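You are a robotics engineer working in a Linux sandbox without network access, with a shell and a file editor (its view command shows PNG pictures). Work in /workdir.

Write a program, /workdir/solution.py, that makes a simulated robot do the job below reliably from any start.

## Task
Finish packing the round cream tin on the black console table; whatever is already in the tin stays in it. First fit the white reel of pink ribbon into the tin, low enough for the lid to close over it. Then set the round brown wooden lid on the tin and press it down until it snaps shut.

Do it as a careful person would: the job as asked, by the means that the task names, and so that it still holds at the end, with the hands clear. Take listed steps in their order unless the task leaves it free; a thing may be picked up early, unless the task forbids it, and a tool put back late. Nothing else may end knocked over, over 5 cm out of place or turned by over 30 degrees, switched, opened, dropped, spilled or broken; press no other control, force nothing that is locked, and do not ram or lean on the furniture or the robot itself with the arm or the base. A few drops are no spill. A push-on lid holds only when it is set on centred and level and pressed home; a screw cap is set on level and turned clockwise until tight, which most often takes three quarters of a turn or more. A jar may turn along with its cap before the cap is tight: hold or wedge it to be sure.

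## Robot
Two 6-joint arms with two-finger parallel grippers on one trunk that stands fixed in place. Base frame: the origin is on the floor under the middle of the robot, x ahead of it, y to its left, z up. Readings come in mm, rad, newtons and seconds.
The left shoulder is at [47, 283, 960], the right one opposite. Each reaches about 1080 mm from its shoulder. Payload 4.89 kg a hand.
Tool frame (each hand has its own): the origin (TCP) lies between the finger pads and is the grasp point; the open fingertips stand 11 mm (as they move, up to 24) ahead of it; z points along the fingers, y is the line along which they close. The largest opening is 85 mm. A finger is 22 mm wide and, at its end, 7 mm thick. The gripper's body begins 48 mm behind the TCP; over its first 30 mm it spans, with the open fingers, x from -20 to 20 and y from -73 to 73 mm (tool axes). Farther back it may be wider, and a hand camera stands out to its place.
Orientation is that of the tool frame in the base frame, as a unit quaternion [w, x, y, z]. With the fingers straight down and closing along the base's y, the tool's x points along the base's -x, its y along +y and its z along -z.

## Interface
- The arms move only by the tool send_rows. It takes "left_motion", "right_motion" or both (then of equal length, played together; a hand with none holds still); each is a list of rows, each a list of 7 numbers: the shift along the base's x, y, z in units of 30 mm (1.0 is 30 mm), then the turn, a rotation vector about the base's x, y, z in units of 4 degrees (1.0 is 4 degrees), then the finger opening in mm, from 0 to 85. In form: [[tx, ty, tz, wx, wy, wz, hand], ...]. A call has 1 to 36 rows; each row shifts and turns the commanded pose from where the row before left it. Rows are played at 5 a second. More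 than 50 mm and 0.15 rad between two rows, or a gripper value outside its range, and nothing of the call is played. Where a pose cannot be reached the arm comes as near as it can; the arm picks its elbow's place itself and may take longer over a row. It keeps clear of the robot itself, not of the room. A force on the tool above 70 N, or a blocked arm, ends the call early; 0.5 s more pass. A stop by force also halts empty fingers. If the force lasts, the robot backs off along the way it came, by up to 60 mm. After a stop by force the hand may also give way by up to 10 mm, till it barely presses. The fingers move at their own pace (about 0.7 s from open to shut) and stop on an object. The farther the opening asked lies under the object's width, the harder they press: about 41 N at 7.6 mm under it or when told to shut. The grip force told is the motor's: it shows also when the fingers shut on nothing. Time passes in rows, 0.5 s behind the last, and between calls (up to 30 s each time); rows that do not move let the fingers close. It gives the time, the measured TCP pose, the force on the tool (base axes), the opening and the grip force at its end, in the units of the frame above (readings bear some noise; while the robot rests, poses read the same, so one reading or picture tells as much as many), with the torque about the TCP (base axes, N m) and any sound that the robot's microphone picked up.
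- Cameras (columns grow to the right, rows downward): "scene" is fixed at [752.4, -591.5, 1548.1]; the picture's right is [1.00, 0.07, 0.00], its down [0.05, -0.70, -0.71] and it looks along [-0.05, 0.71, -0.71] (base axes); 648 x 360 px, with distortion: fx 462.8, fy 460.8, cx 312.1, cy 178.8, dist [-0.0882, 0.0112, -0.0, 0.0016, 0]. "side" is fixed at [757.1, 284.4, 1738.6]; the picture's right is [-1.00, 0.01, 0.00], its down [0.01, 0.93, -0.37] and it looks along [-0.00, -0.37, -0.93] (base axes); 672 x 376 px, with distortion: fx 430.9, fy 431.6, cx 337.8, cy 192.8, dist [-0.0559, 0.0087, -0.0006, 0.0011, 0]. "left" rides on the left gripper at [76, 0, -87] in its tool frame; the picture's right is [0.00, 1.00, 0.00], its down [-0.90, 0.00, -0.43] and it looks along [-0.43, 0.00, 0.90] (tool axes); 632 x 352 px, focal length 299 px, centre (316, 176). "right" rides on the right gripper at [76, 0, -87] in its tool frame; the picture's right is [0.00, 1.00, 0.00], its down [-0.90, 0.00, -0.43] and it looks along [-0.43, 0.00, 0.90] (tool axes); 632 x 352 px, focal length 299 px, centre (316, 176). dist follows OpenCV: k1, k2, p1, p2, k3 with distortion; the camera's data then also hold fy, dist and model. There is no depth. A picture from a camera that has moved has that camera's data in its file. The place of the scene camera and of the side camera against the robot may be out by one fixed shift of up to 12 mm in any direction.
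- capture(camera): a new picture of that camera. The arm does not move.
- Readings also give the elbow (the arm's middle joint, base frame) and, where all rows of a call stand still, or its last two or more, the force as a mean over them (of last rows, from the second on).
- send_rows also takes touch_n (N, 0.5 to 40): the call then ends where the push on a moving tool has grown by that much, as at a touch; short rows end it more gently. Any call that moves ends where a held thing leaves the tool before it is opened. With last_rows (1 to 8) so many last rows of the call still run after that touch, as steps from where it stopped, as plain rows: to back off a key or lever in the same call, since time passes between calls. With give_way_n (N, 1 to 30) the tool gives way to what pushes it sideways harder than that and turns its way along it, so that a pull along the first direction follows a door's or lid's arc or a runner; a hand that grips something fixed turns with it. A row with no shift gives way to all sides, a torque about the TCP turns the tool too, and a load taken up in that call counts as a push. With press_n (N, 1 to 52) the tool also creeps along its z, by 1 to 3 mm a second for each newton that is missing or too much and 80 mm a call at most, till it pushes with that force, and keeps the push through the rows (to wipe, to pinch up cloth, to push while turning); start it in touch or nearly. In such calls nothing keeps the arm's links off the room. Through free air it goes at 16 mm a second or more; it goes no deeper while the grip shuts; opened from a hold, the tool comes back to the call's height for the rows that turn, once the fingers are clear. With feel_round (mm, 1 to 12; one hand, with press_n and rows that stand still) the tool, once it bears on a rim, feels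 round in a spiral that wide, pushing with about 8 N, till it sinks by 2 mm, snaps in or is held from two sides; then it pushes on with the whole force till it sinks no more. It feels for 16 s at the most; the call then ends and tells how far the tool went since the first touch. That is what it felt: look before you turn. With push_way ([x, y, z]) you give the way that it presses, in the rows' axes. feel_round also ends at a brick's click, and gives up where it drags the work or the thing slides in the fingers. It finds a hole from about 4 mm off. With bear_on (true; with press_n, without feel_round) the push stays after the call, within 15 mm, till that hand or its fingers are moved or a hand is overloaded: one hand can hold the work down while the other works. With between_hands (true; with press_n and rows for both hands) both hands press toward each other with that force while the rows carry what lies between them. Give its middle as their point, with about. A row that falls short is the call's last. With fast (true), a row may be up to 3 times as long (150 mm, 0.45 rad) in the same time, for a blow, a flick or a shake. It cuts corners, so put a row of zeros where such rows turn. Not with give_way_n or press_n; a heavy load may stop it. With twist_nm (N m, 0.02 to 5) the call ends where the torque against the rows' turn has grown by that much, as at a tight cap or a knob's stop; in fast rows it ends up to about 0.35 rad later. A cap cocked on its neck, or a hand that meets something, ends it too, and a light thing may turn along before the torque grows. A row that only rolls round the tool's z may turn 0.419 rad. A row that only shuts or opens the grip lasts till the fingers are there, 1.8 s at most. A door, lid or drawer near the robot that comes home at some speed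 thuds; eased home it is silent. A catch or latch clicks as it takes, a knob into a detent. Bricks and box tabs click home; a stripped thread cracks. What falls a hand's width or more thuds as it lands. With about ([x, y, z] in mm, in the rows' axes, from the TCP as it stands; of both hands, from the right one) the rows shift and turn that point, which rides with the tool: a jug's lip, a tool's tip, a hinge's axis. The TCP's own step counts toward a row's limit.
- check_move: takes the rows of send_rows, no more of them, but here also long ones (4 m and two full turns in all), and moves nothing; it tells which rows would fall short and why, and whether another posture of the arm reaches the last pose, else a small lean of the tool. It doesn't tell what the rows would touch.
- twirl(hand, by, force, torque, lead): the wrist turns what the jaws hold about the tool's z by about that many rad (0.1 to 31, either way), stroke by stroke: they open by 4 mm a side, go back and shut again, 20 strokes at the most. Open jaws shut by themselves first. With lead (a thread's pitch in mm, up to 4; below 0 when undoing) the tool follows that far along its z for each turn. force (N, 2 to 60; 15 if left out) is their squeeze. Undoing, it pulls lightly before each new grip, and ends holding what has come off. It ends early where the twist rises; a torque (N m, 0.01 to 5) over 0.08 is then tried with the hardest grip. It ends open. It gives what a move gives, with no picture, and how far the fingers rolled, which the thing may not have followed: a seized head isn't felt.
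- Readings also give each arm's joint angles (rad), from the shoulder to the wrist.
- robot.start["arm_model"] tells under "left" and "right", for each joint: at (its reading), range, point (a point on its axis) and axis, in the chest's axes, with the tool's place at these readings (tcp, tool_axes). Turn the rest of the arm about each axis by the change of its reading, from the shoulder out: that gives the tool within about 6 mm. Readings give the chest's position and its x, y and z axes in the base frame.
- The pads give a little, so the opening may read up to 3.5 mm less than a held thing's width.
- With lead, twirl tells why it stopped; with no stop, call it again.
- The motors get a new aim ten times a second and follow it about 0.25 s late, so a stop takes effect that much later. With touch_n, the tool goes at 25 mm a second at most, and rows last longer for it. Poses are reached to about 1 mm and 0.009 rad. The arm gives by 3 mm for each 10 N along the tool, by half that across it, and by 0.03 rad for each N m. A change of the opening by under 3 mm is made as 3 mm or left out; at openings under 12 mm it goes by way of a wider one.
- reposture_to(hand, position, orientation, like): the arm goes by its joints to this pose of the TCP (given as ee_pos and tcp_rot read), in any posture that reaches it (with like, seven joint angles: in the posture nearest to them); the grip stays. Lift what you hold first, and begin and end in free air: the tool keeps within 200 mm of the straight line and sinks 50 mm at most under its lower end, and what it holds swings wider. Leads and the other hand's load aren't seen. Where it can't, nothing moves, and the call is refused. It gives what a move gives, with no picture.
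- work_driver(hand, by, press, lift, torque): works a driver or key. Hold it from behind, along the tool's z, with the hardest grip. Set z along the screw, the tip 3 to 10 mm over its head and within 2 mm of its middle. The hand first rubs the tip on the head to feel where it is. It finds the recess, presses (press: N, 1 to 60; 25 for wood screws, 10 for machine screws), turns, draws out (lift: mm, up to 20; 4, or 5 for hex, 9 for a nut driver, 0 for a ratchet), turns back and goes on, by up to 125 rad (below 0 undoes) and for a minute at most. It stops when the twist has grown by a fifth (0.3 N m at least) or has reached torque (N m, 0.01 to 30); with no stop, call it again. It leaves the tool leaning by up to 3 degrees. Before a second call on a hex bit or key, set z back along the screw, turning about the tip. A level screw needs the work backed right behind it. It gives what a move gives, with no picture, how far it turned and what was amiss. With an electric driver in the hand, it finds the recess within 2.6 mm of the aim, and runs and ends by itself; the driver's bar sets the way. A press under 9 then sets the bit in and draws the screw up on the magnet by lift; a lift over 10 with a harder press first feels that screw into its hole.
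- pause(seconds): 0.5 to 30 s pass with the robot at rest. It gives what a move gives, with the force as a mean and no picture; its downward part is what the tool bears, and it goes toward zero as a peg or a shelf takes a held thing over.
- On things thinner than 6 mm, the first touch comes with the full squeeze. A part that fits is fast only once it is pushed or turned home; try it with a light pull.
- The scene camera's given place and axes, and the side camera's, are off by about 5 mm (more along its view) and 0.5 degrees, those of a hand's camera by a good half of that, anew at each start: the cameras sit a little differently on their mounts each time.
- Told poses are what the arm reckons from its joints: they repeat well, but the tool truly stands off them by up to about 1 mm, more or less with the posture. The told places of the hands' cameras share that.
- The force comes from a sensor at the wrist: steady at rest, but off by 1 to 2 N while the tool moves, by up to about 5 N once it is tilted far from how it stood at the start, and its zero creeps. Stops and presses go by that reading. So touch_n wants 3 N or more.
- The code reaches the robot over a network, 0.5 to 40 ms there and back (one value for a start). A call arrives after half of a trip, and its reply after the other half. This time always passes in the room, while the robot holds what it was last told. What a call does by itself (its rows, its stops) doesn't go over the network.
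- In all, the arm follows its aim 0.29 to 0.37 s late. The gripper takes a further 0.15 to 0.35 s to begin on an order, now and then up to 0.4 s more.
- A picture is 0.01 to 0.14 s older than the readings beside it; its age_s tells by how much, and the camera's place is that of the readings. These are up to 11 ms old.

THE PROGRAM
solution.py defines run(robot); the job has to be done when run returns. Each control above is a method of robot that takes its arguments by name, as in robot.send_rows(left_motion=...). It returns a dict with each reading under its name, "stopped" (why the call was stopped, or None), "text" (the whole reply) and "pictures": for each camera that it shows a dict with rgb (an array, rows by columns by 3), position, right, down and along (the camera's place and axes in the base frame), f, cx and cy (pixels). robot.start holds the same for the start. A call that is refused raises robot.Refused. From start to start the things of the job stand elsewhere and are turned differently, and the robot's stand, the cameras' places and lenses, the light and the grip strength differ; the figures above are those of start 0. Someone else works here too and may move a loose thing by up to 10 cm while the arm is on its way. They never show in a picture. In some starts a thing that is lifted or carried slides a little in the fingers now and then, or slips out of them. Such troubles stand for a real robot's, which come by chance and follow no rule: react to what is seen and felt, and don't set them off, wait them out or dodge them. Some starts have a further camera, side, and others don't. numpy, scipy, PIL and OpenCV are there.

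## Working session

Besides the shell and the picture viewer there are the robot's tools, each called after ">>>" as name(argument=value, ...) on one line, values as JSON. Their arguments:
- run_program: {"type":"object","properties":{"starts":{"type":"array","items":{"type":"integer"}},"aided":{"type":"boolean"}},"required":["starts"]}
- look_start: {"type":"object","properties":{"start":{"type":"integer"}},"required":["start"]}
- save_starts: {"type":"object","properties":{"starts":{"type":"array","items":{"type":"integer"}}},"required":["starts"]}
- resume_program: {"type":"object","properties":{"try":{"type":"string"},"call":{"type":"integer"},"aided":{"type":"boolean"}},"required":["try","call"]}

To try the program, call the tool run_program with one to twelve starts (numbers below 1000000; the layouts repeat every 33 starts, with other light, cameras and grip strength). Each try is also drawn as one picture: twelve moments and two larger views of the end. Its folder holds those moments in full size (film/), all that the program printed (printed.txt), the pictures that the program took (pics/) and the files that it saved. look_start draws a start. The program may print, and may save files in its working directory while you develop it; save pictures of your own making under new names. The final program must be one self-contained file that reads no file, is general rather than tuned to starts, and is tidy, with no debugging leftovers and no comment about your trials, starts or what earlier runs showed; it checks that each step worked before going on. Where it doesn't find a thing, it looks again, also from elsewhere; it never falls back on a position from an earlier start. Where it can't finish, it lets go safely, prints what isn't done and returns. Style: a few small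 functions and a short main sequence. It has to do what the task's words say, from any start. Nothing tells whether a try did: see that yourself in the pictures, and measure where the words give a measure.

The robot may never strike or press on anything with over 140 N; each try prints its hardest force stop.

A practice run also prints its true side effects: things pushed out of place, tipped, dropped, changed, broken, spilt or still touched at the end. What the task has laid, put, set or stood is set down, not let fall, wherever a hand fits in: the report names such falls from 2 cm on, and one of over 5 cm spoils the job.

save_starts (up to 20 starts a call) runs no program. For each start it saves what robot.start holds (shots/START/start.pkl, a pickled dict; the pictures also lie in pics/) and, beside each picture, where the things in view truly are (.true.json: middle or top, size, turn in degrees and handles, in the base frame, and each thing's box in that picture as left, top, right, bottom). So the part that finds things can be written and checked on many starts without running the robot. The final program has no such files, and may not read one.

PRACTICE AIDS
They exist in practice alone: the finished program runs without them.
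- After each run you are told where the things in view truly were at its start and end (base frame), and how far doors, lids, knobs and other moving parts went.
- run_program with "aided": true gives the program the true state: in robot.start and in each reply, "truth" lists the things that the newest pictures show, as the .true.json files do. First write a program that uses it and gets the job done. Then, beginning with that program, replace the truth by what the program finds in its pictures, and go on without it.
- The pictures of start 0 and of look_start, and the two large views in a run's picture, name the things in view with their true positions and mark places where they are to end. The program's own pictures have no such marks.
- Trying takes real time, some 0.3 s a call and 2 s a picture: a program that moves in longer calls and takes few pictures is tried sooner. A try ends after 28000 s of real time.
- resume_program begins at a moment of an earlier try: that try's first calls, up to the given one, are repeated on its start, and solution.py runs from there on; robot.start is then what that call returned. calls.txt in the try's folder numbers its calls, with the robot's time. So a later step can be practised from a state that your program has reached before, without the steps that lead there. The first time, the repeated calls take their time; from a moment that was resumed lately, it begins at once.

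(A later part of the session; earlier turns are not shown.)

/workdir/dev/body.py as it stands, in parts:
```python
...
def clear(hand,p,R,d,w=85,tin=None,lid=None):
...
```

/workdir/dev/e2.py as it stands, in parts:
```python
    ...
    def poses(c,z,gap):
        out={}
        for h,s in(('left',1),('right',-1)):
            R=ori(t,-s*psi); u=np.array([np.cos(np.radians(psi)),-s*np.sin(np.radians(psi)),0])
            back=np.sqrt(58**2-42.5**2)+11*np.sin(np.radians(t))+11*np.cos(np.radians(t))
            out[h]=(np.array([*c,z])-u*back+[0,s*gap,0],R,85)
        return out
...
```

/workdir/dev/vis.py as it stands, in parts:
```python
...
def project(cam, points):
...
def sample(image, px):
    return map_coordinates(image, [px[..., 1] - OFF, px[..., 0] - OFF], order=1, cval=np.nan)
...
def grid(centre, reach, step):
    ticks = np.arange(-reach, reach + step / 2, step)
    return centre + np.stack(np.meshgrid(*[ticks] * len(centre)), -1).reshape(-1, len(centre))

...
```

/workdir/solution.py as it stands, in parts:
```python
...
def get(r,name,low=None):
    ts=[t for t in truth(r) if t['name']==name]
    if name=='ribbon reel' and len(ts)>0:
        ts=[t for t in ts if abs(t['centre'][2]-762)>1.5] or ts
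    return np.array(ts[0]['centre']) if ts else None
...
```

```bash
cd /workdir && cat >> dev/vis.py <<'E'

from collections import namedtuple
Thing = namedtuple('Thing', 'name radius top colour')
TABLE=745.
REEL=Thing('reel',38.5,771.,'pale');TIN=Thing('tin',54.,835.,'pale');LID=Thing('lid',58.,770.,'orange')
def feature(cam,thing):
    r,g,b=cv2.GaussianBlur(cam['rgb'].astype(np.float32),(0,0),0.8).transpose(2,0,1)
    return np.log((np.minimum(g,b) if thing.colour=='pale' else np.maximum(r-(g+b)/2,0))+20)
def outline(cam,thing,centres,grow):
    d=cam['position'][:2]-centres
    facing=np.arctan2(d[:,1:],d[:,:1]);half=np.arccos(np.minimum(thing.radius/np.hypot(d[:,:1],d[:,1:]),1))
    side=np.ones(6)
    angle=facing+np.hstack([half*np.r_[-side,np.linspace(-1,1,20),side],np.pi+(np.pi-half)*np.linspace(-1,1,28)])
    rise=np.linspace(TABLE,thing.top,8)[1:-1]
    z=np.where(half>0,np.r_[rise[::-1],[TABLE]*20,rise,[thing.top]*28],thing.top)
    r=thing.radius+grow
    return np.stack([centres[:,:1]+r*np.cos(angle),centres[:,1:]+r*np.sin(angle),z],-1)
def match(cam,image,thing,centres,gap,below=np.inf):
    inner,outer=outline(cam,thing,centres,-gap),outline(cam,thing,centres,gap)
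    a,b=project(cam,inner),project(cam,outer)
    w=np.linalg.norm(np.gradient(a+b,axis=1),axis=2)*(inner[...,2]<=below)+1e-6
    c=np.nan_to_num(np.tanh((sample(image,a)-sample(image,b))/0.7))
    return (w*c).sum(1)/w.sum(1)
def find(cams,thing,centres,below=np.inf):
    images=[feature(c,thing) for c in cams]
    def score(centres,gap): return np.mean([match(c,i,thing,centres,gap,below) for c,i in zip(cams,images)],0)
    best=centres[score(centres,6).argmax()]
    for reach,step,gap in((8,1.5,2.5),(2,0.25,1.2)):
        tries=grid(best,reach,step);best=tries[score(tries,gap).argmax()]
    return best,score(best[None],4)[0]
E
cat > tmp/t1.py <<'E'
import sys,pickle,time,json;sys.path.insert(0,'dev')
from vis import *
L=json.load(open('tmp/layouts.json'))
G=np.stack(np.meshgrid(np.arange(740,1160,7.),np.arange(-360,520,7.)),-1).reshape(-1,2)
for s in range(40):
    d=pickle.load(open(f'shots/{s}/start.pkl','rb'))
    for cam in('scene','side'):
        if cam not in d['pictures']: continue
        c=d['pictures'][cam];o='%2d %5s'%(s,cam);t=time.time()
        for th in(TIN,LID,REEL):
            C=G if th!=REEL else G[np.hypot(*(G-tin).T)>80]
            p,sc=find([c],th,C);e=p-L[str(s)][th.name]
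            if th==TIN:tin=p
            o+=' | %s %6.1f %6.1f %.2f %s'%(th.name,*e,sc,'XX' if np.hypot(*e)>30 else '  ')
        print(o,round(time.time()-t,1))
E
python3 tmp/t1.py
```

```text
 0 scene | tin   -4.8   23.0 0.90    | lid   -3.8   21.0 0.92    | reel   -6.0   26.0 0.81    0.8
 0  side | tin   -7.0   -7.2 0.97    | lid   -8.2   -9.0 0.87    | reel   -5.5   -6.2 0.97    0.7
 1 scene | tin    4.5   -4.8 0.91    | lid    3.5   -6.0 0.86    | reel    3.8   -6.0 0.89    0.7
 1  side | tin    9.0   -2.0 0.96    | lid    8.0   -2.2 0.90    | reel    8.0   -1.2 0.98    0.7
 2 scene | tin   18.5  -12.5 0.77    | lid   16.0  -12.2 0.80    | reel   17.2  -11.8 0.93    0.8
 2  side | tin    7.0   -0.5 0.84    | lid    6.5   -2.5 0.87    | reel    7.0    1.5 0.94    0.8
 3 scene | tin   10.5    2.2 0.90    | lid   10.0   -1.0 0.75    | reel   11.5    2.8 0.95    0.9
 3  side | tin   43.0 -271.5 0.85 XX | lid    6.8  -10.0 0.90    | reel    5.8   -5.8 0.96    0.8
 4 scene | tin    8.5  -16.0 0.69    | lid    3.8  -16.8 0.63    | reel    7.8   -3.2 0.88    0.7
 4  side | tin    5.2   -8.5 0.92    | lid    4.2   -9.2 0.90    | reel    6.2   -6.8 0.95    0.8
 5 scene | tin   -3.0   29.5 0.51    | lid   -4.2   28.0 0.66    | reel  197.0  123.5 0.37 XX 0.9
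 5  side | tin    0.0    2.0 0.84    | lid   -1.0   -0.8 0.87    | reel   -0.8    4.8 0.96    0.9
 6 scene | tin   -4.0    1.5 0.87    | lid   -6.8    3.8 0.65    | reel  234.2  -71.2 0.64 XX 0.8
 6  side | tin   -1.0   -8.5 0.84    | lid   -0.5  -11.2 0.91    | reel   -2.0   -2.5 0.94    0.8
 7 scene | tin   -7.5   14.2 0.88    | lid   -8.0   11.2 0.90    | reel   -8.8   13.5 0.76    0.9
 7  side | tin    4.8    2.2 0.95    | lid    3.2    1.0 0.88    | reel    2.8    4.0 0.96    0.8
 8 scene | tin   -8.8   -6.0 0.64    | lid   -7.2   -3.0 0.63    | reel   -9.2   -5.2 0.95    1.0
 8  side | tin   -3.2   -7.2 0.96    | lid   -2.8  -10.5 0.92    | reel   -4.5   -5.8 0.97    0.9
 9 scene | tin   -0.5    6.0 0.87    | lid   -0.2    6.0 0.75    | reel   -2.5    6.8 0.96    0.7
 9  side | tin   -5.2    6.5 0.91    | lid   -7.0    5.5 0.87    | reel   -6.2    8.2 0.91    0.7
10 scene | tin    5.8    4.2 0.94    | lid    5.5    6.0 0.85    | reel    6.0    5.2 0.97    0.7
10  side | tin  -64.0 -141.5 0.88 XX | lid   17.5   -1.2 0.87    | reel   16.2    1.0 0.95    0.7
11 scene | tin  -14.2   14.0 0.94    | lid  -14.2   13.0 0.93    | reel  -16.0   15.8 0.78    0.7
11  side | tin    4.0    9.0 0.90    | lid    2.8    7.5 0.87    | reel    3.8   13.2 0.92    0.7
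12 scene | tin   12.5    8.2 0.81    | lid   11.5    6.5 0.77    | reel    9.5    9.0 0.68    0.7
12  side | tin    8.0   -9.5 0.85    | lid    5.8  -11.5 0.82    | reel    8.8   -7.0 0.94    0.7
13 scene | tin  -13.8   -1.5 0.94    | lid  -14.5   -3.8 0.75    | reel  -13.8   -0.2 0.97    0.8
13  side | tin    2.5 -212.5 0.87 XX | lid   -2.8    4.5 0.88    | reel   -4.2   11.0 0.93    0.8
14 scene | tin   12.0   22.5 0.69    | lid   11.0   12.8 0.75    | reel  227.2   41.2 0.66 XX 0.7
14  side | tin   14.2 -211.5 0.86 XX | lid   10.8   -0.8 0.92    | reel    8.5    2.5 0.95    0.7
15 scene | tin   -6.0   -3.0 0.86    | lid   -6.8   -2.2 0.85    | reel   -5.2    0.0 0.96    0.7
15  side | tin  -95.8 -248.0 0.84 XX | lid   -8.2    3.0 0.82    | reel  -10.8   11.2 0.90    0.7
16 scene | tin    9.5   -4.5 0.82    | lid    7.8    3.0 0.80    | reel   10.2    4.8 0.83    0.6
16  side | tin    7.8    3.5 0.96    | lid    6.2    3.2 0.94    | reel    5.2    5.5 0.98    0.6
17 scene | tin   -4.8   -9.2 0.91    | lid   -4.8  -14.8 0.63    | reel   -5.8   -5.8 0.91    0.6
17  side | tin   21.8 -179.8 0.72 XX | lid   -6.0   -0.8 0.91    | reel   -5.2    6.2 0.93    0.6
18 scene | tin    8.2   16.5 0.76    | lid    8.0   13.5 0.90    | reel   11.0   20.2 0.69    0.7
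18  side | tin    3.0   12.2 0.85    | lid    3.2   10.2 0.85    | reel    1.2   14.2 0.94    0.7
19 scene | tin    7.2   16.5 0.84    | lid    5.5   13.0 0.88    | reel    5.5   15.2 0.77    0.7
19  side | tin    5.0    2.5 0.87    | lid    5.5   -0.8 0.81    | reel    4.2    4.0 0.94    0.5
20 scene | tin   -5.0    3.0 0.94    | lid   -3.2    3.5 0.73    | reel   -6.8    1.2 0.88    0.5
20  side | tin    8.5    4.5 0.87    | lid    8.0   -1.8 0.78    | reel    7.8    6.8 0.96    0.5
21 scene | tin    1.0   19.0 0.84    | lid   -0.5   15.5 0.90    | reel  233.0   38.0 0.70 XX 0.5
21  side | tin   15.8   -0.2 0.96    | lid   14.0   -3.2 0.91    | reel   11.0    2.8 0.96    0.5
22 scene | tin   -3.2   -9.2 0.93    | lid   -5.5   -8.8 0.68    | reel   -3.2   -8.2 0.96    0.5
22  side | tin   -7.2   -4.0 0.83    | lid   -7.2   -6.8 0.88    | reel   -6.2   -0.8 0.95    0.5
23 scene | tin    6.8  -14.0 0.84    | lid    8.2  -19.8 0.69    | reel    4.5  -11.2 0.93    0.5
23  side | tin   -1.2    8.5 0.84    | lid    1.0    7.5 0.84    | reel   -2.2   12.2 0.94    0.5
24 scene | tin   -3.5    1.8 0.93    | lid   -0.2    2.8 0.76    | reel   -5.2   -2.8 0.85    0.5
24  side | tin    5.8   -2.0 0.96    | lid    5.0   -3.0 0.88    | reel    5.0   -0.2 0.98    0.7
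25 scene | tin  -10.8  -38.5 0.49 XX | lid  -14.5  -35.0 0.64 XX | reel  -11.0  -21.5 0.91    0.7
25  side | tin -139.8 -148.2 0.80 XX | lid   -3.2  -10.8 0.78    | reel   -4.8   -2.8 0.90    0.7
26 scene | tin   -3.0  -12.8 0.91    | lid   -2.0  -18.5 0.65    | reel   -2.2   -9.0 0.97    0.8
26  side | tin   56.2 -152.0 0.89 XX | lid    5.2   -2.8 0.89    | reel    3.2    0.2 0.91    0.8
27 scene | tin   -1.0  -14.5 0.78    | lid   -2.0  -26.2 0.61    | reel   -1.0  -11.5 0.91    0.7
27  side | tin   -3.8    2.5 0.80    | lid   -3.8   -3.0 0.88    | reel   -4.8    4.8 0.96    0.8
28 scene | tin   -8.8    7.0 0.65    | lid   -9.2    6.8 0.76    | reel  -13.0   43.8 0.42 XX 0.5
28  side | tin   -4.8    2.8 0.94    | lid   -5.2    2.0 0.89    | reel   -5.5    3.0 0.98    0.6
29 scene | tin    4.0   15.5 0.89    | lid    2.5   11.2 0.89    | reel    1.5   17.0 0.82    0.5
29  side | tin    6.5    3.0 0.86    | lid    7.0    2.0 0.82    | reel    5.2    5.2 0.96    0.6
30 scene | tin   11.0   14.2 0.91    | lid    9.8   11.2 0.87    | reel    9.0   14.2 0.83    0.5
30  side | tin   16.0   -1.2 0.96    | lid   14.5   -1.5 0.93    | reel   14.5    2.8 0.99    0.5
31 scene | tin   -7.5  -11.0 0.81    | lid   -9.8  -16.5 0.57    | reel   -8.5   -9.0 0.89    0.5
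31  side | tin    1.2   -7.8 0.86    | lid    0.8  -10.5 0.88    | reel    0.0   -5.5 0.93    0.5
32 scene | tin    2.8   14.2 0.86    | lid    1.5   15.2 0.80    | reel    4.2   14.5 0.80    0.5
32  side | tin    0.2   12.2 0.96    | lid   -1.8   11.0 0.92    | reel   -0.8   14.2 0.98    0.7
33 scene | tin    6.2   -5.5 0.95    | lid    6.5   -9.2 0.50    | reel    7.0   -6.0 0.95    0.7
33  side | tin    6.5 -152.8 0.81 XX | lid    0.0    6.0 0.88    | reel   -0.5    9.5 0.90    0.7
34 scene | tin   -6.2    4.5 0.91    | lid   -7.5    3.2 0.80    | reel   -7.5    2.8 0.90    0.6
34  side | tin    1.8   -3.2 0.93    | lid    1.0   -4.0 0.91    | reel    0.0   -2.2 0.98    0.6
35 scene | tin   -4.2    5.2 0.62    | lid   -8.0    4.2 0.60    | reel   -5.5    4.8 0.57    0.7
35  side | tin   -7.0   -6.0 0.71    | lid   -5.2   -7.5 0.73    | reel   -3.2   -3.2 0.84    0.7
36 scene | tin  -15.8   -5.2 0.93    | lid  -18.2   -9.0 0.70    | reel  -13.2   -2.5 0.95    0.7
36  side | tin   -4.8    8.0 0.83    | lid   -4.8    6.0 0.93    | reel   -5.5   10.2 0.97    0.7
37 scene | tin   -2.2   10.0 0.81    | lid   -1.5    4.5 0.75    | reel   -4.5   10.8 0.95    0.7
37  side | tin   -7.0    8.5 0.92    | lid   -5.2    6.0 0.88    | reel   -8.5    8.0 0.93    0.7
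38 scene | tin    3.2  -17.8 0.87    | lid    2.2  -20.2 0.73    | reel    1.0  -13.2 0.93    0.7
38  side | tin   -2.5  -10.2 0.88    | lid   -0.5  -12.8 0.78    | reel   -3.2   -9.0 0.91    0.7
39 scene | tin    4.2   13.2 0.89    | lid    4.0   10.8 0.90    | reel    5.0   15.0 0.77    0.6
39  side | tin    3.2    4.2 0.94    | lid    3.5    2.0 0.87    | reel    1.8    7.2 0.97    0.7
```

```bash
cd /workdir && cat > dev/core.py <<'E'
"""Put the ribbon reel into the round tin, then set the wooden lid on and press it shut.

The things are upright cylinders, found by their outlines in the hand cameras' pictures.
The lid is wider than a gripper opens, so both hands clamp it between their open fingers.
Lengths are in mm, angles in degrees and forces in newtons, all in the base frame.
"""
from collections import namedtuple
from itertools import product

import cv2
import numpy as np
from scipy.ndimage import map_coordinates
from scipy.spatial.transform import Rotation

Thing = namedtuple('Thing', 'name radius top orange')
Pose = namedtuple('Pose', 'tcp rot')

TABLE = 745.0
REEL = Thing('reel', 38.5, TABLE + 26, False)
TIN = Thing('tin', 54.0, TABLE + 90, False)
LID = Thing('lid', 58.0, TABLE + 25, True)
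PACKED_TOP = TABLE + 56     # the reel's top once it lies on what the tin holds
LID_SEAT = TIN.top - 21     # the lid's lower edge once it sits on the tin
CRUISE = TIN.top + 65       # a TCP height at which a hand passes over all three things

HANDS = {'left': 1, 'right': -1}
SHOULDER = np.array([60.0, 420.0, 960.0])
OPEN = 85.0
VIEWPOINTS = [(760, 150, 10), (790, 110, 20), (720, 240, 15)]       # x, |y|, tilt
MIN_MATCH = 0.4
TRIES = 4

# Points of the hand in the tool frame.
REEL_TIP = (0, 0, 16)       # between the fingertips around the reel
PAD = (0, 0, 5)             # the middle of the shut pads
KNUCKLE = (9, 0, 23)        # the lower corner of the shut fingertips
FORK = (-9, 0, 10)          # between the front corners of the open fingertips
HAND_BALLS = np.array(      # x, y, z, radius
    [(0, s * y, z, r) for s in (-1, 1) for y, z, r in ((46, 2, 12), (52, -18, 14), (55, -40, 16), (55, -62, 20))]
    + [(0, 0, -75, 40), (0, 0, -125, 45), (76, 0, -103, 30), (-35, 0, -108, 28)], float)

CLAMP_TILT, CLAMP_SPLAY, CLAMP_FORCE = 40, 62, 20
CLAMP_HEIGHT = 17           # the fingertips meet the lid this far over its lower edge
CLAMP_GAP = 13              # and pass it at this distance on their way down


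class Setback(Exception):
    """A step went wrong and has to begin again."""


# ---------------------------------------------------------------- seeing

def grid(centre, reach, step):
    ticks = np.arange(-reach, reach + step / 2, step)
    return centre + np.stack(np.meshgrid(*[ticks] * len(centre)), -1).reshape(-1, len(centre))


def project(cam, points):
    rays = points - cam['position']
    depth = np.maximum(rays @ cam['along'], 1.0)[..., None]
    return cam['f'] * (rays @ np.array([cam['right'], cam['down']]).T) / depth + [cam['cx'], cam['cy']]


def contrast(image, inner, outer, scale):
    """How much brighter the inner pixels are than the outer ones, from -1 to 1."""
    a, b = (map_coordinates(image, [p[..., 1] - 0.5, p[..., 0] - 0.5], order=1, cval=np.nan) for p in (inner, outer))
    return np.nan_to_num(np.tanh((a - b) / scale))


def camera_error(cam, pose):
    """How far a hand's camera sits off its told place (tool axes), from the light edges of the open pads."""
    image = cv2.GaussianBlur(np.log(cam['rgb'].mean(2) + 15), (0, 0), 1.0)
    edges = ([((11, 43.9, z), (0, -1, 0)) for z in range(-24, 6, 3)]
             + [((11, 49, z), (0, 1, 0)) for z in range(-24, -3, 3)]
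             + [((8, y, -26.5), (-1, 0, 0)) for y in np.linspace(45, 48, 5)])
    places, outward = (pose.rot.apply(np.vstack([v, v * [1, -1, 1]])) for v in np.array(edges).transpose(1, 0, 2))
    error = np.zeros(3)
    for reach, step, gap in ((13, 1, 1.2), (1.2, 0.2, 0.6)):
        errors = grid(error, reach, step)
        points = pose.tcp + places - pose.rot.apply(errors)[:, None]
        fit = contrast(image, project(cam, points - gap * outward), project(cam, points + gap * outward), 0.3)
        error = errors[fit.mean(1).argmax()]
    return error


def colour_map(cam, thing):
    """A picture that is bright where the colour is like the thing's."""
    red, green, blue = cv2.GaussianBlur(cam['rgb'].astype(np.float32), (0, 0), 0.8).transpose(2, 0, 1)
    white = np.minimum(green, blue)
    likeness = red - (green + blue) / 2 if thing.orange else white - np.abs(red - white) / 2
    return np.log(np.maximum(likeness, 0) + 20)


def outline(cam, thing, spots, grow):
    """Points around the silhouette of the thing standing at each spot: a side, the foot, a side, the top."""
    to_cam = cam['position'][:2] - spots
    facing = np.arctan2(to_cam[:, 1:], to_cam[:, :1])
    half = np.arccos(np.minimum(thing.radius / np.linalg.norm(to_cam, axis=1, keepdims=True), 1))
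    near = half * np.r_[[-1] * 6, np.linspace(-1, 1, 20), [1] * 6]
    angle = facing + np.hstack([near, np.pi + (np.pi - half) * np.linspace(-1, 1, 28)])
    side = np.linspace(TABLE, thing.top, 8)[1:-1]
    z = np.where(half > 0, np.r_[side[::-1], [TABLE] * 20, side, [thing.top] * 28], thing.top)
    radius = thing.radius + grow
    return np.stack([spots[:, :1] + radius * np.cos(angle), spots[:, 1:] + radius * np.sin(angle), z], -1)


def match(cam, image, thing, spots, gap, below):
    """For each spot, the share of the outline under the height `below` that shows as an edge."""
    points = outline(cam, thing, spots, -gap)
    inner, outer = project(cam, points), project(cam, outline(cam, thing, spots, gap))
    length = np.linalg.norm(np.gradient(inner, axis=1), axis=2) * (points[..., 2] < below) + 1e-9
    return np.average(contrast(image, inner, outer, 0.7), axis=1, weights=length)


def find(cams, thing, spots, below=np.inf):
    """The thing's place, searched from the given spots, and how well it matches there."""
    images = [colour_map(cam, thing) for cam in cams]

    def score(spots, gap):
        return np.mean([match(cam, image, thing, spots, gap, below) for cam, image in zip(cams, images)], axis=0)

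    spot = spots[score(spots, 6).argmax()]
    for reach, step, gap in ((9, 1.5, 2.5), (2, 0.25, 1.2)):
        spots = grid(spot, reach, step)
        spot = spots[score(spots, gap).argmax()]
    return spot, score(spot[None], 4)[0]


# ---------------------------------------------------------------- poses and reach

def ahead(heading):
    return np.array([np.cos(np.radians(heading)), np.sin(np.radians(heading))])


def heading_of(way):
    return np.degrees(np.arctan2(way[1], way[0]))


def bearing(hand, spot):
    """The heading from the hand's shoulder to the spot, along which it reaches farthest."""
    return heading_of(spot - SHOULDER[:2] * [1, HANDS[hand]])


def pose_at(spot, z, tilt, heading, point=(0, 0, 0)):
    """The pose that puts a point of the hand there, with the fingers tilted from straight down toward the heading."""
    rot = Rotation.from_euler('yz', [180 - tilt, heading], degrees=True)
    return Pose(np.r_[spot, z] - rot.apply(point), rot)


def at_height(pose, z):
    return Pose(np.r_[pose.tcp[:2], z], pose.rot)


def fork_depth(thing):
    """How far short of its middle a round thing meets both open fingertips."""
    return np.sqrt(thing.radius ** 2 - (OPEN / 2) ** 2)


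def fork_pose(thing, spot, z, tilt, heading, gap=0):
    return pose_at(spot - (fork_depth(thing) + gap) * ahead(heading), z, tilt, heading, FORK)


def clamp_poses(spot, edge, heading, gap=0):
    """Both hands around the lid, whose lower edge is at the height `edge`."""
    return {hand: fork_pose(LID, spot, edge + CLAMP_HEIGHT, CLAMP_TILT, heading - side * CLAMP_SPLAY, gap)
            for hand, side in HANDS.items()}


def stretch_left(hand, pose):
    """How much farther the arm could stretch in this pose."""
    axis = pose.rot.apply([0, 0, 1])
    wrist = pose.tcp - 242 * axis - SHOULDER * [1, HANDS[hand], 1]
    x, y = ahead(heading_of(wrist) + HANDS[hand] * np.degrees(np.arcsin(134 / np.hypot(*wrist[:2]))))
    link = np.cross(axis, [-y, x, 0])
    forearm_end = wrist - 100 * link / np.linalg.norm(link)
    return 817 - np.hypot(forearm_end @ [x, y, 0], forearm_end[2])


def clearance(pose, thing, spot):
    balls = pose.tcp + pose.rot.apply(HAND_BALLS[:, :3])
    beside = np.linalg.norm(balls[:, :2] - spot, axis=1) - thing.radius
    return (np.linalg.norm(np.maximum([beside, balls[:, 2] - thing.top], 0), axis=0) - HAND_BALLS[:, 3]).min()


def fits(poses, others=None, margin=0):
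    """Whether the hands can come down to these poses from above, with room to spare beside the other things."""
    return all(min(stretch_left(hand, pose), stretch_left(hand, at_height(pose, CRUISE))) > 12 + margin
               and all(clearance(pose, thing, spot) > 10 + margin for thing, spot in (others or {}).items())
               for hand, pose in poses.items())


def first(options, lack):
    for option in options:
        return option
    raise Setback(lack)


def without(places, thing):
    return {other: spot for other, spot in places.items() if other != thing}


def reel_pose(hand, spot, floor, tilt, swing=0):
    return pose_at(spot, floor + 16, tilt, bearing(hand, spot) + swing, REEL_TIP)


def reel_grips(places, margin=0):
    """Hands, tilts and swings that serve both to take the reel and to hold it in the tin's mouth, upright first."""
    for tilt, hand in product((15, 20, 25, 30), HANDS):
        if fits({hand: reel_pose(hand, places[TIN], TIN.top, tilt)}, margin=margin):
            for swing in (0, 20, -20, 40, -40, 60, -60):
                if fits({hand: reel_pose(hand, places[REEL], TABLE, tilt, swing)}, without(places, REEL)):
                    yield hand, tilt, swing


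def lifting_headings(places, margin=0):
    return (heading for heading in (25, 30, 20, 35, 40)
            if fits(clamp_poses(places[LID], TABLE, heading, CLAMP_GAP), without(places, LID), margin))


def seating_headings(tin, margin=0):
    return (heading for heading in (10, 5) if fits(clamp_poses(tin, TIN.top, heading), margin=margin))


def tin_in_reach(places, margin=0):
    return any(seating_headings(places[TIN], margin)) and (REEL not in places or any(reel_grips(places, margin)))


def nearer_spots(places, thing, steps):
    """The places with the thing moved by each step that has a free way, shortest first."""
    for step in sorted(steps, key=np.linalg.norm):
        way = places[thing] + np.linspace(0.3, 1, 6)[:, None] * step
        if all(np.linalg.norm(way - spot, axis=1).min() > thing.radius + other.radius + 15
               for other, spot in without(places, thing).items()):
            yield {**places, thing: way[-1]}


# ---------------------------------------------------------------- the arms

class Arms:
    """The robot's two hands and their cameras, and what has been seen and heard so far."""

    def __init__(self, robot):
        self.robot, self.now = robot, robot.start
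        self.opening = dict.fromkeys(HANDS, OPEN)
        self.errors = {hand: camera_error(robot.start['pictures'][hand], self.pose(hand)) for hand in HANDS}
        self.snapped = False
        self.tin_home = None

    def pose(self, hand):
        w, x, y, z = self.now[f'{hand}_tcp_rot']
        return Pose(np.array(self.now[f'{hand}_ee_pos'], float), Rotation.from_quat([x, y, z, w]))

    def point(self, hand, point):
        pose = self.pose(hand)
        return pose.tcp + pose.rot.apply(point)

    def force(self, hand):
        return np.array(self.now[f'{hand}_force'], float)

    def width(self, hand):
        return self.now[f'{hand}_grip_width']

    def look(self, hand):
        self.now = self.robot.capture(camera=hand)
        cam = dict(self.now['pictures'][hand])
        cam['position'] = cam['position'] + self.pose(hand).rot.apply(self.errors[hand])
        return cam

    def shift(self, steps, pace=35, rest=0, **options):
        """Shift and turn hands by {hand: (mm, rotation vector)}. Tells whether a touch ended the move."""
        count = max(max(np.linalg.norm(way) / pace, np.linalg.norm(turn) / 0.11) for way, turn in steps.values())
        count = int(np.clip(np.ceil(count), 1, 36 - rest))
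        rows = {}
        for hand, (way, turn) in steps.items():
            row = np.r_[np.divide(way, 30), np.degrees(turn) / 4] / count
            rows[f'{hand}_motion'] = [[*r.tolist(), self.opening[hand]] for r in [row] * count + [row * 0] * rest]
        self.now = self.robot.send_rows(**rows, **options)
        self.snapped |= any('heard' in line and 'snap' in line for line in self.now['text'].splitlines())
        if self.now['stopped'] and 'touch_n' not in options:
            raise Setback(f"a move was stopped ({self.now['stopped']})")
        return bool(self.now['stopped'])

    def move(self, goals, **options):
        now = {hand: self.pose(hand) for hand in goals}
        return self.shift({hand: (goal.tcp - now[hand].tcp, (goal.rot * now[hand].rot.inv()).as_rotvec())
                           for hand, goal in goals.items()}, **options)

    def feel(self, goals, force=4):
        return self.move(goals, pace=4, touch_n=force)

    def grip(self, hand, opening):
        self.opening[hand] = float(opening)
        self.shift({hand: (np.zeros(3), np.zeros(3))}, rest=1)

    def rise(self, hands):
        low = {hand: at_height(self.pose(hand), CRUISE) for hand in hands if self.pose(hand).tcp[2] < CRUISE - 5}
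        if low:
            self.move(low)

    def travel(self, goals):
        """Go over the things to the goals, keeping the sideways part of the way near the robot."""
        if any(np.linalg.norm(goal.tcp[:2] - self.pose(hand).tcp[:2]) > 15 for hand, goal in goals.items()):
            self.rise(goals)
            ends = {hand: at_height(goal, max(goal.tcp[2], CRUISE)) for hand, goal in goals.items()}
            corners = {}
            for hand, end in ends.items():
                start = self.pose(hand)
                near, far = (start, end) if start.tcp[0] < end.tcp[0] else (end, start)
                corners[hand] = Pose(np.r_[near.tcp[0], far.tcp[1:]], far.rot)
            self.move(corners)
            self.move(ends)
        self.move(goals, rest=2)

    def park(self, hands):
        self.travel({hand: pose_at((600, 300 * HANDS[hand]), 1050, 0, 0) for hand in hands})

    def use(self, hand, opening):
        """Make room for one hand's work."""
        self.park([other for other in HANDS if other != hand])
        self.grip(hand, opening)


# ---------------------------------------------------------------- skills

def survey(arms, things):
    """Find the things from above, going on to another viewpoint while one is missing."""
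    table = grid(np.array([950.0, 80.0]), 455, 7)
    table = table[np.abs(table[:, 0] - 950) < 220]
    for x, y, tilt in VIEWPOINTS:
        arms.opening = dict.fromkeys(HANDS, OPEN)
        arms.travel({hand: pose_at((x, side * y), 1040, tilt, 0) for hand, side in HANDS.items()})
        cams = [arms.look(hand) for hand in HANDS]
        places, spots = {}, table
        for thing in things:
            spot, score = max((find([cam], thing, spots) for cam in cams), key=lambda found: found[1])
            if score < 0.65:
                break
            places[thing] = spot
            spots = spots[np.linalg.norm(spots - spot, axis=1) > thing.radius + 25]
        else:
            return places
    raise Setback(f'the {thing.name} was not found')


def home_in(arms, hands, thing, spot, hover, below=np.inf):
    """Hover by the thing and follow it until two close looks agree on its place."""
    for looks in range(7):
        hover(spot)
        seen, score = find([arms.look(hand) for hand in hands], thing, grid(spot, 120, 6), below)
        if score < MIN_MATCH:
            raise Setback(f'the {thing.name} is gone from its place')
        if looks and np.linalg.norm(seen - spot) < 1.5:
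            return seen
        spot = seen
    raise Setback(f'the {thing.name} does not stand still')


def approach(arms, hand, thing, spot, pose_for, lift, others=None, below=np.inf):
    """Bring the hand `lift` over the pose that it needs at the thing, wherever that now stands."""
    def hover(spot):
        pose = pose_for(spot)
        if not fits({hand: pose}, others, margin=-6):
            raise Setback(f'the {thing.name} has moved out of reach')
        arms.travel({hand: at_height(pose, pose.tcp[2] + lift)})

    return home_in(arms, [hand], thing, spot, hover, below)


def touch_top(arms, thing, spot, top, others=None):
    """Set the shut fingertips down on the thing's middle. Gives the hand and the height felt, or None for it."""
    def pose_for(spot, z=top):
        return pose_at(spot, z, tilt, bearing(hand, spot), KNUCKLE)

    for tilt, hand in product(range(10, 50, 5), HANDS):
        if fits({hand: pose_for(spot)}, others):
            break
    else:
        raise Setback(f'the {thing.name} is out of reach')
    arms.use(hand, 0)
    spot = approach(arms, hand, thing, spot, pose_for, max(thing.top - top, 0) + 25, others, below=thing.top - 1)
    touched = arms.feel({hand: pose_for(spot, top - 9)})
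    return hand, arms.point(hand, KNUCKLE)[2] if touched else None


def bear_down(arms, hand, force, way=(0, 0)):
    arms.shift({hand: (np.r_[way, 0], np.zeros(3))}, pace=5, rest=5, press_n=force, push_way=[0, 0, -1])


def fetch_tin(arms, places):
    """Take the tin by its wall and set it where both hands can work on it."""
    steps = [step for step in grid(np.zeros(2), 150, 10) if abs(step[1]) <= -step[0] * 0.8]
    goal = first((moved[TIN] for moved in nearer_spots(places, TIN, steps) if tin_in_reach(moved, margin=8)),
                 'there is no room for the tin within reach')

    def pose_for(spot, z=TIN.top - 6):
        heading = bearing(hand, places[TIN]) - HANDS[hand] * 15
        return pose_at(spot + (TIN.radius - 2) * ahead(heading - HANDS[hand] * 90), z, 45, heading, PAD)

    hand = 'left' if places[TIN][1] > 0 else 'right'
    arms.use(hand, 36)
    spot = approach(arms, hand, TIN, places[TIN], pose_for, 40)
    if arms.feel({hand: pose_for(spot)}):
        raise Setback("a finger met the tin's rim")
    try:
        arms.grip(hand, 0)
        if arms.width(hand) < 3:
            raise Setback("the fingers missed the tin's wall")
        if arms.tin_home is None:
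            arms.tin_home = spot
        arms.move({hand: pose_for(spot, TIN.top + 2)}, pace=4)
        arms.move({hand: pose_for(goal, TIN.top + 2)}, pace=10)
        arms.feel({hand: pose_for(goal, TIN.top - 9)})
    finally:
        arms.grip(hand, 36)
        arms.rise([hand])


def slide_lid(arms, places):
    """Draw the lid over the table to where both hands get round it."""
    steps = [step for step in grid(np.zeros(2), 90, 10) if step[0] <= 0 and abs(step[1]) <= 30]
    goal = first((moved[LID] for moved in nearer_spots(places, LID, steps) if any(lifting_headings(moved, margin=6))),
                 'there is no room to take hold of the lid')
    hand, height = touch_top(arms, LID, places[LID], LID.top, without(places, LID))
    if height is None:
        raise Setback('the fingers missed the lid')
    bear_down(arms, hand, 6, goal - arms.point(hand, KNUCKLE)[:2])


def arrange(arms, things):
    """Find the things, and move the tin and the lid if the hands cannot work on them where they stand."""
    for _ in range(TRIES):
        places = survey(arms, things)
        if not tin_in_reach(places):
            fetch_tin(arms, places)
        elif REEL not in places and not any(lifting_headings(places)):
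            slide_lid(arms, places)
        else:
            return places
    raise Setback('the things could not be brought within reach')


def lid_in_hands(arms):
    """Where the clamp holds the lid: its middle, and the height of its lower edge."""
    points = [arms.point(hand, FORK) + np.r_[fork_depth(LID) * ahead(heading_of(arms.pose(hand).rot.apply([0, 0, 1]))),
                                             -CLAMP_HEIGHT] for hand in HANDS]
    return np.mean(points, axis=0)


def clamp_heading(arms):
    return heading_of(arms.pose('left').tcp - arms.pose('right').tcp) - 90


def check_clamp(arms):
    across = arms.pose('left').tcp - arms.pose('right').tcp
    squeeze = (arms.force('left') - arms.force('right')) @ across / np.linalg.norm(across) / 2
    if squeeze < CLAMP_FORCE / 4 or np.linalg.norm(across) < 84:
        raise Setback('the lid is not between the hands')


def squeeze_lid(arms):
    middle = (arms.pose('left').tcp - arms.pose('right').tcp) / 2
    arms.shift(dict.fromkeys(HANDS, (np.zeros(3), np.zeros(3))), rest=5,
               between_hands=True, press_n=CLAMP_FORCE, about=middle.tolist())
    check_clamp(arms)


def carry_lid(arms, spot, edge, heading=None, pace=16):
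    """Move both hands as one, so that the lid's middle comes to the spot and its lower edge to that height."""
    lid = lid_in_hands(arms)
    turn = 0 if heading is None else np.radians(heading - clamp_heading(arms))
    arms.shift(dict.fromkeys(HANDS, (np.r_[spot, edge] - lid, [0, 0, turn])), pace=pace, rest=2,
               about=(lid - arms.pose('right').tcp).tolist())
    check_clamp(arms)


def lower_lid(arms, floor):
    """Lower the lid in small steps until something bears it. Gives the height of its lower edge."""
    def load():
        return sum(arms.force(hand)[2] for hand in HANDS)

    spot, free = lid_in_hands(arms)[:2], load()
    while lid_in_hands(arms)[2] > floor - 3 and load() < free + 6:
        carry_lid(arms, spot, lid_in_hands(arms)[2] - 2)
    return lid_in_hands(arms)[2]


def release_lid(arms):
    lid = lid_in_hands(arms)
    arms.move(clamp_poses(lid[:2], lid[2], clamp_heading(arms), CLAMP_GAP), pace=4)
    arms.rise(HANDS)
    arms.move(clamp_poses(lid[:2], CRUISE, clamp_heading(arms), 70))


def seat_lid(arms, tin):
    """Centre the clamped lid over the tin and lower it over the rim, trying a little aside if it lands on the rim."""
    def hover(spot):
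        heading = first(seating_headings(spot, margin=-6), 'the tin has moved out of reach')
        if np.linalg.norm(spot - lid_in_hands(arms)[:2]) > 15:
            carry_lid(arms, lid_in_hands(arms)[:2], TIN.top + 25)
            carry_lid(arms, spot, TIN.top + 25, heading)
        carry_lid(arms, spot, TIN.top + 8)

    for aside in ((0, 0), (0, 0), (2.5, 0), (-2.5, 0), (0, 2.5), (0, -2.5)):
        tin = home_in(arms, HANDS, TIN, tin, hover, below=TIN.top - 15)
        carry_lid(arms, tin + aside, TIN.top + 4)
        if lower_lid(arms, LID_SEAT) < TIN.top - 10:
            return tin
        carry_lid(arms, lid_in_hands(arms)[:2], TIN.top + 8)
    raise Setback("the lid does not go over the tin's rim")


# ---------------------------------------------------------------- the steps of the job

def fit_reel(arms):
    places = arrange(arms, (TIN, LID, REEL))
    hand, tilt, swing = next(reel_grips(places))

    def on_table(spot, lift=0):
        return reel_pose(hand, spot, TABLE + lift, tilt, swing)

    def in_mouth(spot, lift=0):
        return reel_pose(hand, spot, TIN.top + lift, tilt)

    def check_grip():
        if abs(arms.width(hand) - (2 * REEL.radius - 2)) > 4:
            raise Setback('the reel is not in the fingers')

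    arms.use(hand, OPEN)
    reel = approach(arms, hand, REEL, places[REEL], on_table, 35, without(places, REEL))
    if arms.feel({hand: on_table(reel)}):
        raise Setback('a finger met the reel')
    try:
        arms.grip(hand, 2 * REEL.radius - 10)
        check_grip()
        tin = approach(arms, hand, TIN, places[TIN], in_mouth, 18, below=TIN.top - 1)
        check_grip()
        arms.feel({hand: in_mouth(tin, -27)}, force=3)
        check_grip()
        if arms.point(hand, REEL_TIP)[2] > TIN.top + 4:
            raise Setback("the reel met the tin's rim")
    except Setback:
        if arms.width(hand) > 2 * REEL.radius - 6:
            arms.travel({hand: on_table(reel, 20)})
            arms.feel({hand: on_table(reel, -1)})
        arms.grip(hand, OPEN)
        raise
    arms.grip(hand, 2 * REEL.radius + 4)
    arms.rise([hand])
    height = touch_top(arms, TIN, tin, PACKED_TOP)[1]
    if height is None or height > TIN.top - 8:
        raise Setback('the reel does not lie low in the tin')


def set_lid(arms):
    places = arrange(arms, (TIN, LID))
    heading = next(lifting_headings(places))

    def hover(spot):
        if not fits(clamp_poses(spot, TABLE, heading, CLAMP_GAP), without(places, LID), margin=-6):
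            raise Setback('the lid has moved out of reach')
        if np.linalg.norm(spot - lid_in_hands(arms)[:2]) > 25:
            arms.travel(clamp_poses(spot, CRUISE - CLAMP_HEIGHT, heading, 60))
            arms.move(clamp_poses(spot, CRUISE - CLAMP_HEIGHT, heading, CLAMP_GAP))
        arms.move(clamp_poses(spot, LID.top + 15, heading, CLAMP_GAP), pace=25, rest=2)

    lid = home_in(arms, HANDS, LID, places[LID], hover)
    try:
        if arms.feel(clamp_poses(lid, TABLE, heading, CLAMP_GAP), force=6):
            raise Setback('a finger met the lid')
        arms.move(clamp_poses(lid, TABLE, heading, 1), pace=3)
        squeeze_lid(arms)
        try:
            seat_lid(arms, places[TIN])
        except Setback:
            check_clamp(arms)
            carry_lid(arms, lid_in_hands(arms)[:2], TIN.top + 25)
            carry_lid(arms, lid, TIN.top + 25, heading)
            carry_lid(arms, lid, TABLE + 15)
            lower_lid(arms, TABLE)
            raise
    finally:
        release_lid(arms)


def press_lid(arms):
    tin = survey(arms, (TIN,))[TIN]
    hand, height = touch_top(arms, TIN, tin, LID_SEAT + LID.top - TABLE)
    if height is None:
        raise Setback('the lid is not on the tin')
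    for force in (18, 28, 40):
        bear_down(arms, hand, force)
        if arms.snapped:
            return
    raise Setback('the lid did not snap')


def return_tin(arms):
    """Push the tin back, low on its wall, to just short of where it stood."""
    for _ in range(TRIES):
        tin = survey(arms, (TIN,))[TIN]
        if np.linalg.norm(arms.tin_home - tin) < 30:
            return
        heading = heading_of(arms.tin_home - tin)
        goal = arms.tin_home - 18 * ahead(heading)
        hand = 'left' if goal[1] > 0 else 'right'

        def pose_for(spot, gap=15):
            return fork_pose(TIN, spot, TABLE + 28, 45, heading, gap)

        arms.use(hand, OPEN)
        tin = approach(arms, hand, TIN, tin, lambda spot: pose_for(spot, 30), 0, below=LID_SEAT - 5)
        arms.feel({hand: pose_for(goal, 0)}, force=10)
        arms.move({hand: pose_for(goal, 35)})
    raise Setback('the tin is not back at its place')


def attempt(arms, step, what):
    for _ in range(TRIES):
        try:
            step(arms)
            return True
        except (Setback, arms.robot.Refused) as trouble:
            print(f'Trouble while {what}: {trouble}.')
    print(f'Not done: {what}.')
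    return False


def run(robot):
    arms = Arms(robot)
    if attempt(arms, fit_reel, 'fitting the reel into the tin') and attempt(arms, set_lid, 'setting the lid on the tin'):
        attempt(arms, press_lid, 'pressing the lid shut')
    if arms.tin_home is not None:
        attempt(arms, return_tin, 'putting the tin back')
    arms.park(HANDS)
E
cat > tmp/plan.py <<'E'
import sys,time;sys.path.insert(0,'dev')
import body
from core import *
def rep(name,poses,d,w=85,**kw):
    sl=1e9;cl=(1e9,'')
    for h,p in poses.items():
        for q in (p,at_height(p,CRUISE)):
            k,o=body.clear(h,q.tcp,q.rot,d,w,**kw); sl=min(sl,k)
            for n,(v,part) in o.items(): cl=min(cl,(v,n[:2]+'-'+part[:3]))
    return ' | %s s%3d c%3d %s'%(name,sl,*cl)
for k in range(33):
    l=body.L[str(k)];P={t:np.array(l[t.name],float) for t in(TIN,LID,REEL)};d=l['d'];t0=time.time();o='%2d'%k
    if not tin_in_reach(P):
        steps = [step for step in grid(np.zeros(2), 150, 10) if abs(step[1]) <= -step[0] * 0.8]
        M=first((m for m in nearer_spots(P,TIN,steps) if tin_in_reach(m,8)),'x')
        hand='left' if P[TIN][1]>0 else 'right';hd=bearing(hand,P[TIN])-HANDS[hand]*15
        o+=' fetch %s'%(M[TIN]-P[TIN])+rep('pinch',{hand:pose_at(P[TIN]+52*ahead(hd-HANDS[hand]*90),829,45,hd,PAD)},d,36)
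        hd=heading_of(P[TIN]-M[TIN]);goal=P[TIN]-18*ahead(hd);hand='left' if goal[1]>0 else 'right'
        o+=rep('push',{hand:fork_pose(TIN,goal,773,45,hd)},d)+'\n  '
        P=M
    h,t,s=next(reel_grips(P))
    o+=' %s %d %d'%(h[0],t,s)+rep('reel',{h:reel_pose(h,P[REEL],TABLE,t,s)},d,tin=P[TIN])+rep('in',{h:reel_pose(h,P[TIN],TIN.top-16,t)},d)
    P=without(P,REEL)
    if not any(lifting_headings(P)):
        steps = [step for step in grid(np.zeros(2), 90, 10) if step[0] <= 0 and abs(step[1]) <= 30]
        M=next((m for m in nearer_spots(P,LID,steps) if any(lifting_headings(m,6))),None)
        if M is None: print(o,'NO LID');continue
        o+=' SLIDE %s'%(M[LID]-P[LID]);P=M
    g=next(lifting_headings(P));o+=rep('lid@%d'%g,clamp_poses(P[LID],TABLE,g,CLAMP_GAP),d,tin=P[TIN])
    g=next(seating_headings(P[TIN],-6));o+=rep('seat@%d'%g,clamp_poses(P[TIN],LID_SEAT,g),d)
    print(o,round(time.time()-t0,1))
E
python3 tmp/plan.py
```

```text
 0 l 25 0 | reel s166 c111 ra-fin | in s 12 c161 ra-wri SLIDE [-20. -20.] | lid@25 s 27 c 19 ti-fin | seat@10 s 46 c135 cr-wri 0.0
 1 l 25 0 | reel s186 c 98 ti-fin | in s 27 c 89 ra-wri | lid@25 s106 c 28 cr-wri | seat@10 s 48 c 73 ra-wri 0.0
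 2 fetch [-60. -30.] | pinch s 27 c  6 ra-wri | push s  0 c 80 wa-fin
   l 30 0 | reel s175 c 65 ra-fin | in s 28 c 34 ra-wri | lid@25 s 82 c 33 cr-wri | seat@10 s  7 c 20 va-fin 0.1
 3 l 15 0 | reel s200 c 48 ra-box | in s105 c129 ra-wri | lid@25 s 82 c 33 cr-wri | seat@10 s144 c 95 ra-fin 0.0
 4 fetch [-60. -40.] | pinch s 91 c 60 ra-wri | push s 55 c107 wa-fin
   l 15 0 | reel s239 c 59 ra-box | in s 31 c 68 ra-wri | lid@25 s104 c 23 cr-wri | seat@10 s 10 c 51 va-fin 0.1
 5 fetch [-90. -40.] | pinch s 35 c112 ra-wri | push s 24 c161 va-fin
   l 20 0 | reel s114 c 47 ra-fin | in s 25 c152 ra-wri | lid@20 s 25 c 15 cr-wri | seat@10 s 11 c135 ra-wri 0.1
 6 l 25 0 | reel s237 c 87 ra-fin | in s 23 c133 ra-wri | lid@25 s 57 c 17 ti-fin | seat@10 s 59 c123 ra-wri 0.0
 7 fetch [-20.   0.] | pinch s 50 c153 wa-fin | push s 77 c175 va-fin
   r 30 0 | reel s112 c 93 ti-fin | in s 23 c141 wa-fin | lid@25 s 42 c 32 cr-wri | seat@10 s 25 c 82 ra-wri 0.0
 8 l 20 0 | reel s168 c 42 ra-box | in s 17 c 80 ra-wri | lid@25 s 42 c 32 cr-wri | seat@10 s 26 c 56 ra-wri 0.0
 9 l 20 0 | reel s251 c 63 ra-box | in s 33 c 54 ra-wri | lid@25 s106 c 28 cr-wri | seat@10 s 19 c 40 va-fin 0.0
10 r 30 0 | reel s150 c 73 ti-fin | in s 23 c126 wa-fin | lid@25 s 42 c 32 cr-wri | seat@10 s 16 c 57 ra-wri 0.0
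11 l 20 0 | reel s272 c 83 ra-box | in s 16 c 50 ra-wri | lid@25 s106 c 28 cr-wri | seat@10 s 12 c 42 va-fin 0.0
12 l 20 0 | reel s116 c 48 ti-fin | in s 20 c134 ra-wri | lid@25 s 54 c 23 cr-wri | seat@10 s 31 c128 ra-wri 0.0
13 l 15 0 | reel s139 c 48 ra-fin | in s 38 c128 ra-wri | lid@25 s 57 c 28 cr-wri | seat@10 s 70 c124 ra-wri 0.0
14 l 20 0 | reel s137 c 63 ra-fin | in s 30 c153 ra-wri | lid@20 s 25 c 15 cr-wri | seat@10 s 10 c131 ra-wri 0.0
15 fetch [-20.   0.] | pinch s 55 c 89 ra-wri | push s 83 c122 va-fin
   l 30 0 | reel s223 c110 ra-fin | in s 28 c 78 ra-wri | lid@25 s 42 c 32 cr-wri | seat@10 s  8 c 52 ra-wri 0.0
16 fetch [-70.  50.] | pinch s 26 c 96 wa-fin | push s-19 c103 wa-fin
   r 25 0 | reel s133 c 88 ti-fin | in s 12 c137 wa-fin | lid@25 s 57 c 28 cr-wri | seat@10 s 27 c 81 ra-wri 0.0
17 l 15 0 | reel s207 c 27 ra-box | in s105 c160 ra-wri | lid@25 s104 c 10 ti-fin | seat@10 s128 c149 cr-wri 0.0
18 l 15 0 | reel s238 c 66 ra-box | in s100 c133 ra-wri | lid@25 s106 c 28 cr-wri | seat@10 s125 c121 ra-fin 0.0
19 fetch [-10.   0.] | pinch s 58 c 93 ra-wri | push s 84 c132 va-fin
   l 30 0 | reel s190 c 84 ra-fin | in s 21 c 74 ra-wri | lid@25 s 42 c 32 cr-wri | seat@10 s  7 c 56 va-fin 0.0
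20 l 15 0 | reel s160 c 31 ra-box | in s 32 c 94 va-fin | lid@25 s 57 c 28 cr-wri | seat@10 s 23 c 66 ra-wri 0.0
21 fetch [-30.   0.] | pinch s 40 c155 wa-fin | push s 65 c195 va-fin
   l 30 0 | reel s239 c 82 ra-fin | in s 20 c112 ra-wri | lid@25 s 57 c 28 cr-wri | seat@10 s 29 c 99 ra-wri 0.0
22 l 15 0 | reel s146 c 42 ra-fin | in s 14 c111 ra-wri | lid@25 s 57 c 28 cr-wri | seat@10 s 48 c109 ra-wri 0.0
23 l 20 0 | reel s211 c 77 ra-box | in s 15 c112 ra-wri | lid@25 s 54 c 23 cr-wri | seat@5 s 18 c 90 ra-wri 0.0
24 r 25 0 | reel s 64 c 92 ti-fin | in s 21 c146 wa-fin | lid@25 s 42 c 32 cr-wri | seat@10 s 36 c 79 ra-wri 0.0
25 fetch [-20.   0.] | pinch s 62 c 97 wa-fin | push s 93 c141 wa-fin
   r 25 0 | reel s 35 c 78 ra-box | in s 17 c 87 wa-fin | lid@25 s 82 c 33 cr-wri | seat@10 s 29 c 19 ra-wri 0.0
26 l 15 0 | reel s157 c 64 ra-fin | in s 47 c181 ra-wri SLIDE [-10. -30.] | lid@35 s 23 c 16 ti-fin | seat@10 s134 c130 cr-wri 0.1
27 l 15 0 | reel s168 c 74 ra-fin | in s 21 c 99 ra-wri | lid@25 s 42 c 32 cr-wri | seat@10 s 62 c 89 ra-wri 0.0
28 fetch [-120.  -50.] | pinch s 34 c 52 ra-wri | push s 33 c 81 va-fin
   l 15 0 | reel s187 c 95 ti-fin | in s 31 c105 ra-wri | lid@25 s 54 c 23 cr-wri | seat@10 s  9 c 82 ra-wri 0.2
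29 l 15 0 | reel s210 c 71 ra-fin | in s 22 c 78 ra-wri | lid@25 s104 c 23 cr-wri | seat@10 s 17 c 65 va-fin 0.0
30 r 25 0 | reel s 67 c111 ra-fin | in s 32 c109 wa-fin | lid@25 s 82 c 33 cr-wri | seat@10 s 48 c 44 ra-wri 0.0
31 r 15 0 | reel s 98 c 81 ti-fin | in s 45 c152 wa-box | lid@25 s 82 c 24 ti-fin | seat@10 s 94 c 86 ra-wri 0.0
32 fetch [-40.   0.] | pinch s 61 c 68 ra-wri | push s 92 c140 ra-wri
   l 20 0 | reel s208 c115 ra-fin | in s 14 c 88 ra-wri | lid@25 s104 c 23 cr-wri | seat@10 s  9 c 68 ra-wri 0.0
```

```bash
cd /workdir && cat > dev/wrap.py <<'E'


# ======================= dev logging =======================
import sys as _sys, json as _json, time as _time
_N = {'reel': 'ribbon reel', 'tin': 'round tin', 'lid': 'round tin lid'}
_T = {'truth': [], 'call': 0}
def _truth(r):
    t = r.get('truth') or []
    if isinstance(t, dict): t = t.get('things', [])
    _T['truth'] = [x for x in t if x['name'] in _N.values()]
    return _T['truth']
def _ts():
    return ' '.join('%s%s%s' % (t['name'][-3:], [int(v) for v in t['centre']], ('~%s' % t['tilt'] if t.get('tilt') else '') + ('y%d' % t['yaw'] if t['name'] == 'round tin' else '')) for t in _T['truth'] if not (t['name'] == 'ribbon reel' and abs(t['centre'][2] - 762) < 0.5))
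def _who():
    f, names = _sys._getframe(2), []
    while f and f.f_code.co_name not in ('attempt', 'run'):
        names.append(f.f_code.co_name); f = f.f_back
    return '>'.join(n for n in names[::-1] if n not in ('move', '<listcomp>', '<genexpr>', '_shift2'))
_shift = Arms.shift
def _shift2(self, steps, pace=35, rest=0, **o):
    try:
        return _shift(self, steps, pace, rest, **o)
    finally:
        _T['call'] += 1; n = self.now; _truth(n)
        s = ' '.join('%s%s F%s w%.1f' % (h[0], n[h + '_ee_pos'], n[h + '_force'], n[h + '_grip_width']) for h in steps)
        extra = [l for l in n['text'].split('\n') if l.strip() and not l.startswith(('time_s', 'left_', 'right_', 'chest', 'left joints allow', 'right joints allow')) and l.strip() != 'taken']
        print('%3d %5.1f %s: %s | %s %s' % (_T['call'], n['time_s'], _who(), s, _ts(), ' // '.join(extra)[:260]))
Arms.shift = _shift2
_look = Arms.look
def _look2(self, hand):
    cam = _look(self, hand); _T['call'] += 1; cam['id'] = '%03d_%s' % (_T['call'], hand)
    with open('looks.jsonl', 'a') as f:
        f.write(_json.dumps({'id': cam['id'], 'who': _who(), 'cam': {k: np.asarray(v).tolist() for k, v in cam.items() if k not in ('rgb', 'id')}, 'truth': _truth(self.now)}) + '\n')
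    return cam
Arms.look = _look2
_find = find
def find(cams, thing, spots, below=np.inf):
    spot, score = _find(cams, thing, spots, below)
    c = [np.array(t['centre'][:2]) for t in _T['truth'] if t['name'] == _N[thing.name] and not (thing is REEL and abs(t['centre'][2] - 762) < 0.5)]
    print('      find %s in %s: %s score %.2f err %s' % (thing.name, [k.get('id') for k in cams], spot, score, (spot - c[0]).round(1) if c else None))
    return spot, score
E
cat dev/core.py dev/wrap.py > solution.py; python3 -c "import solution"
```

```text
(no output)
```

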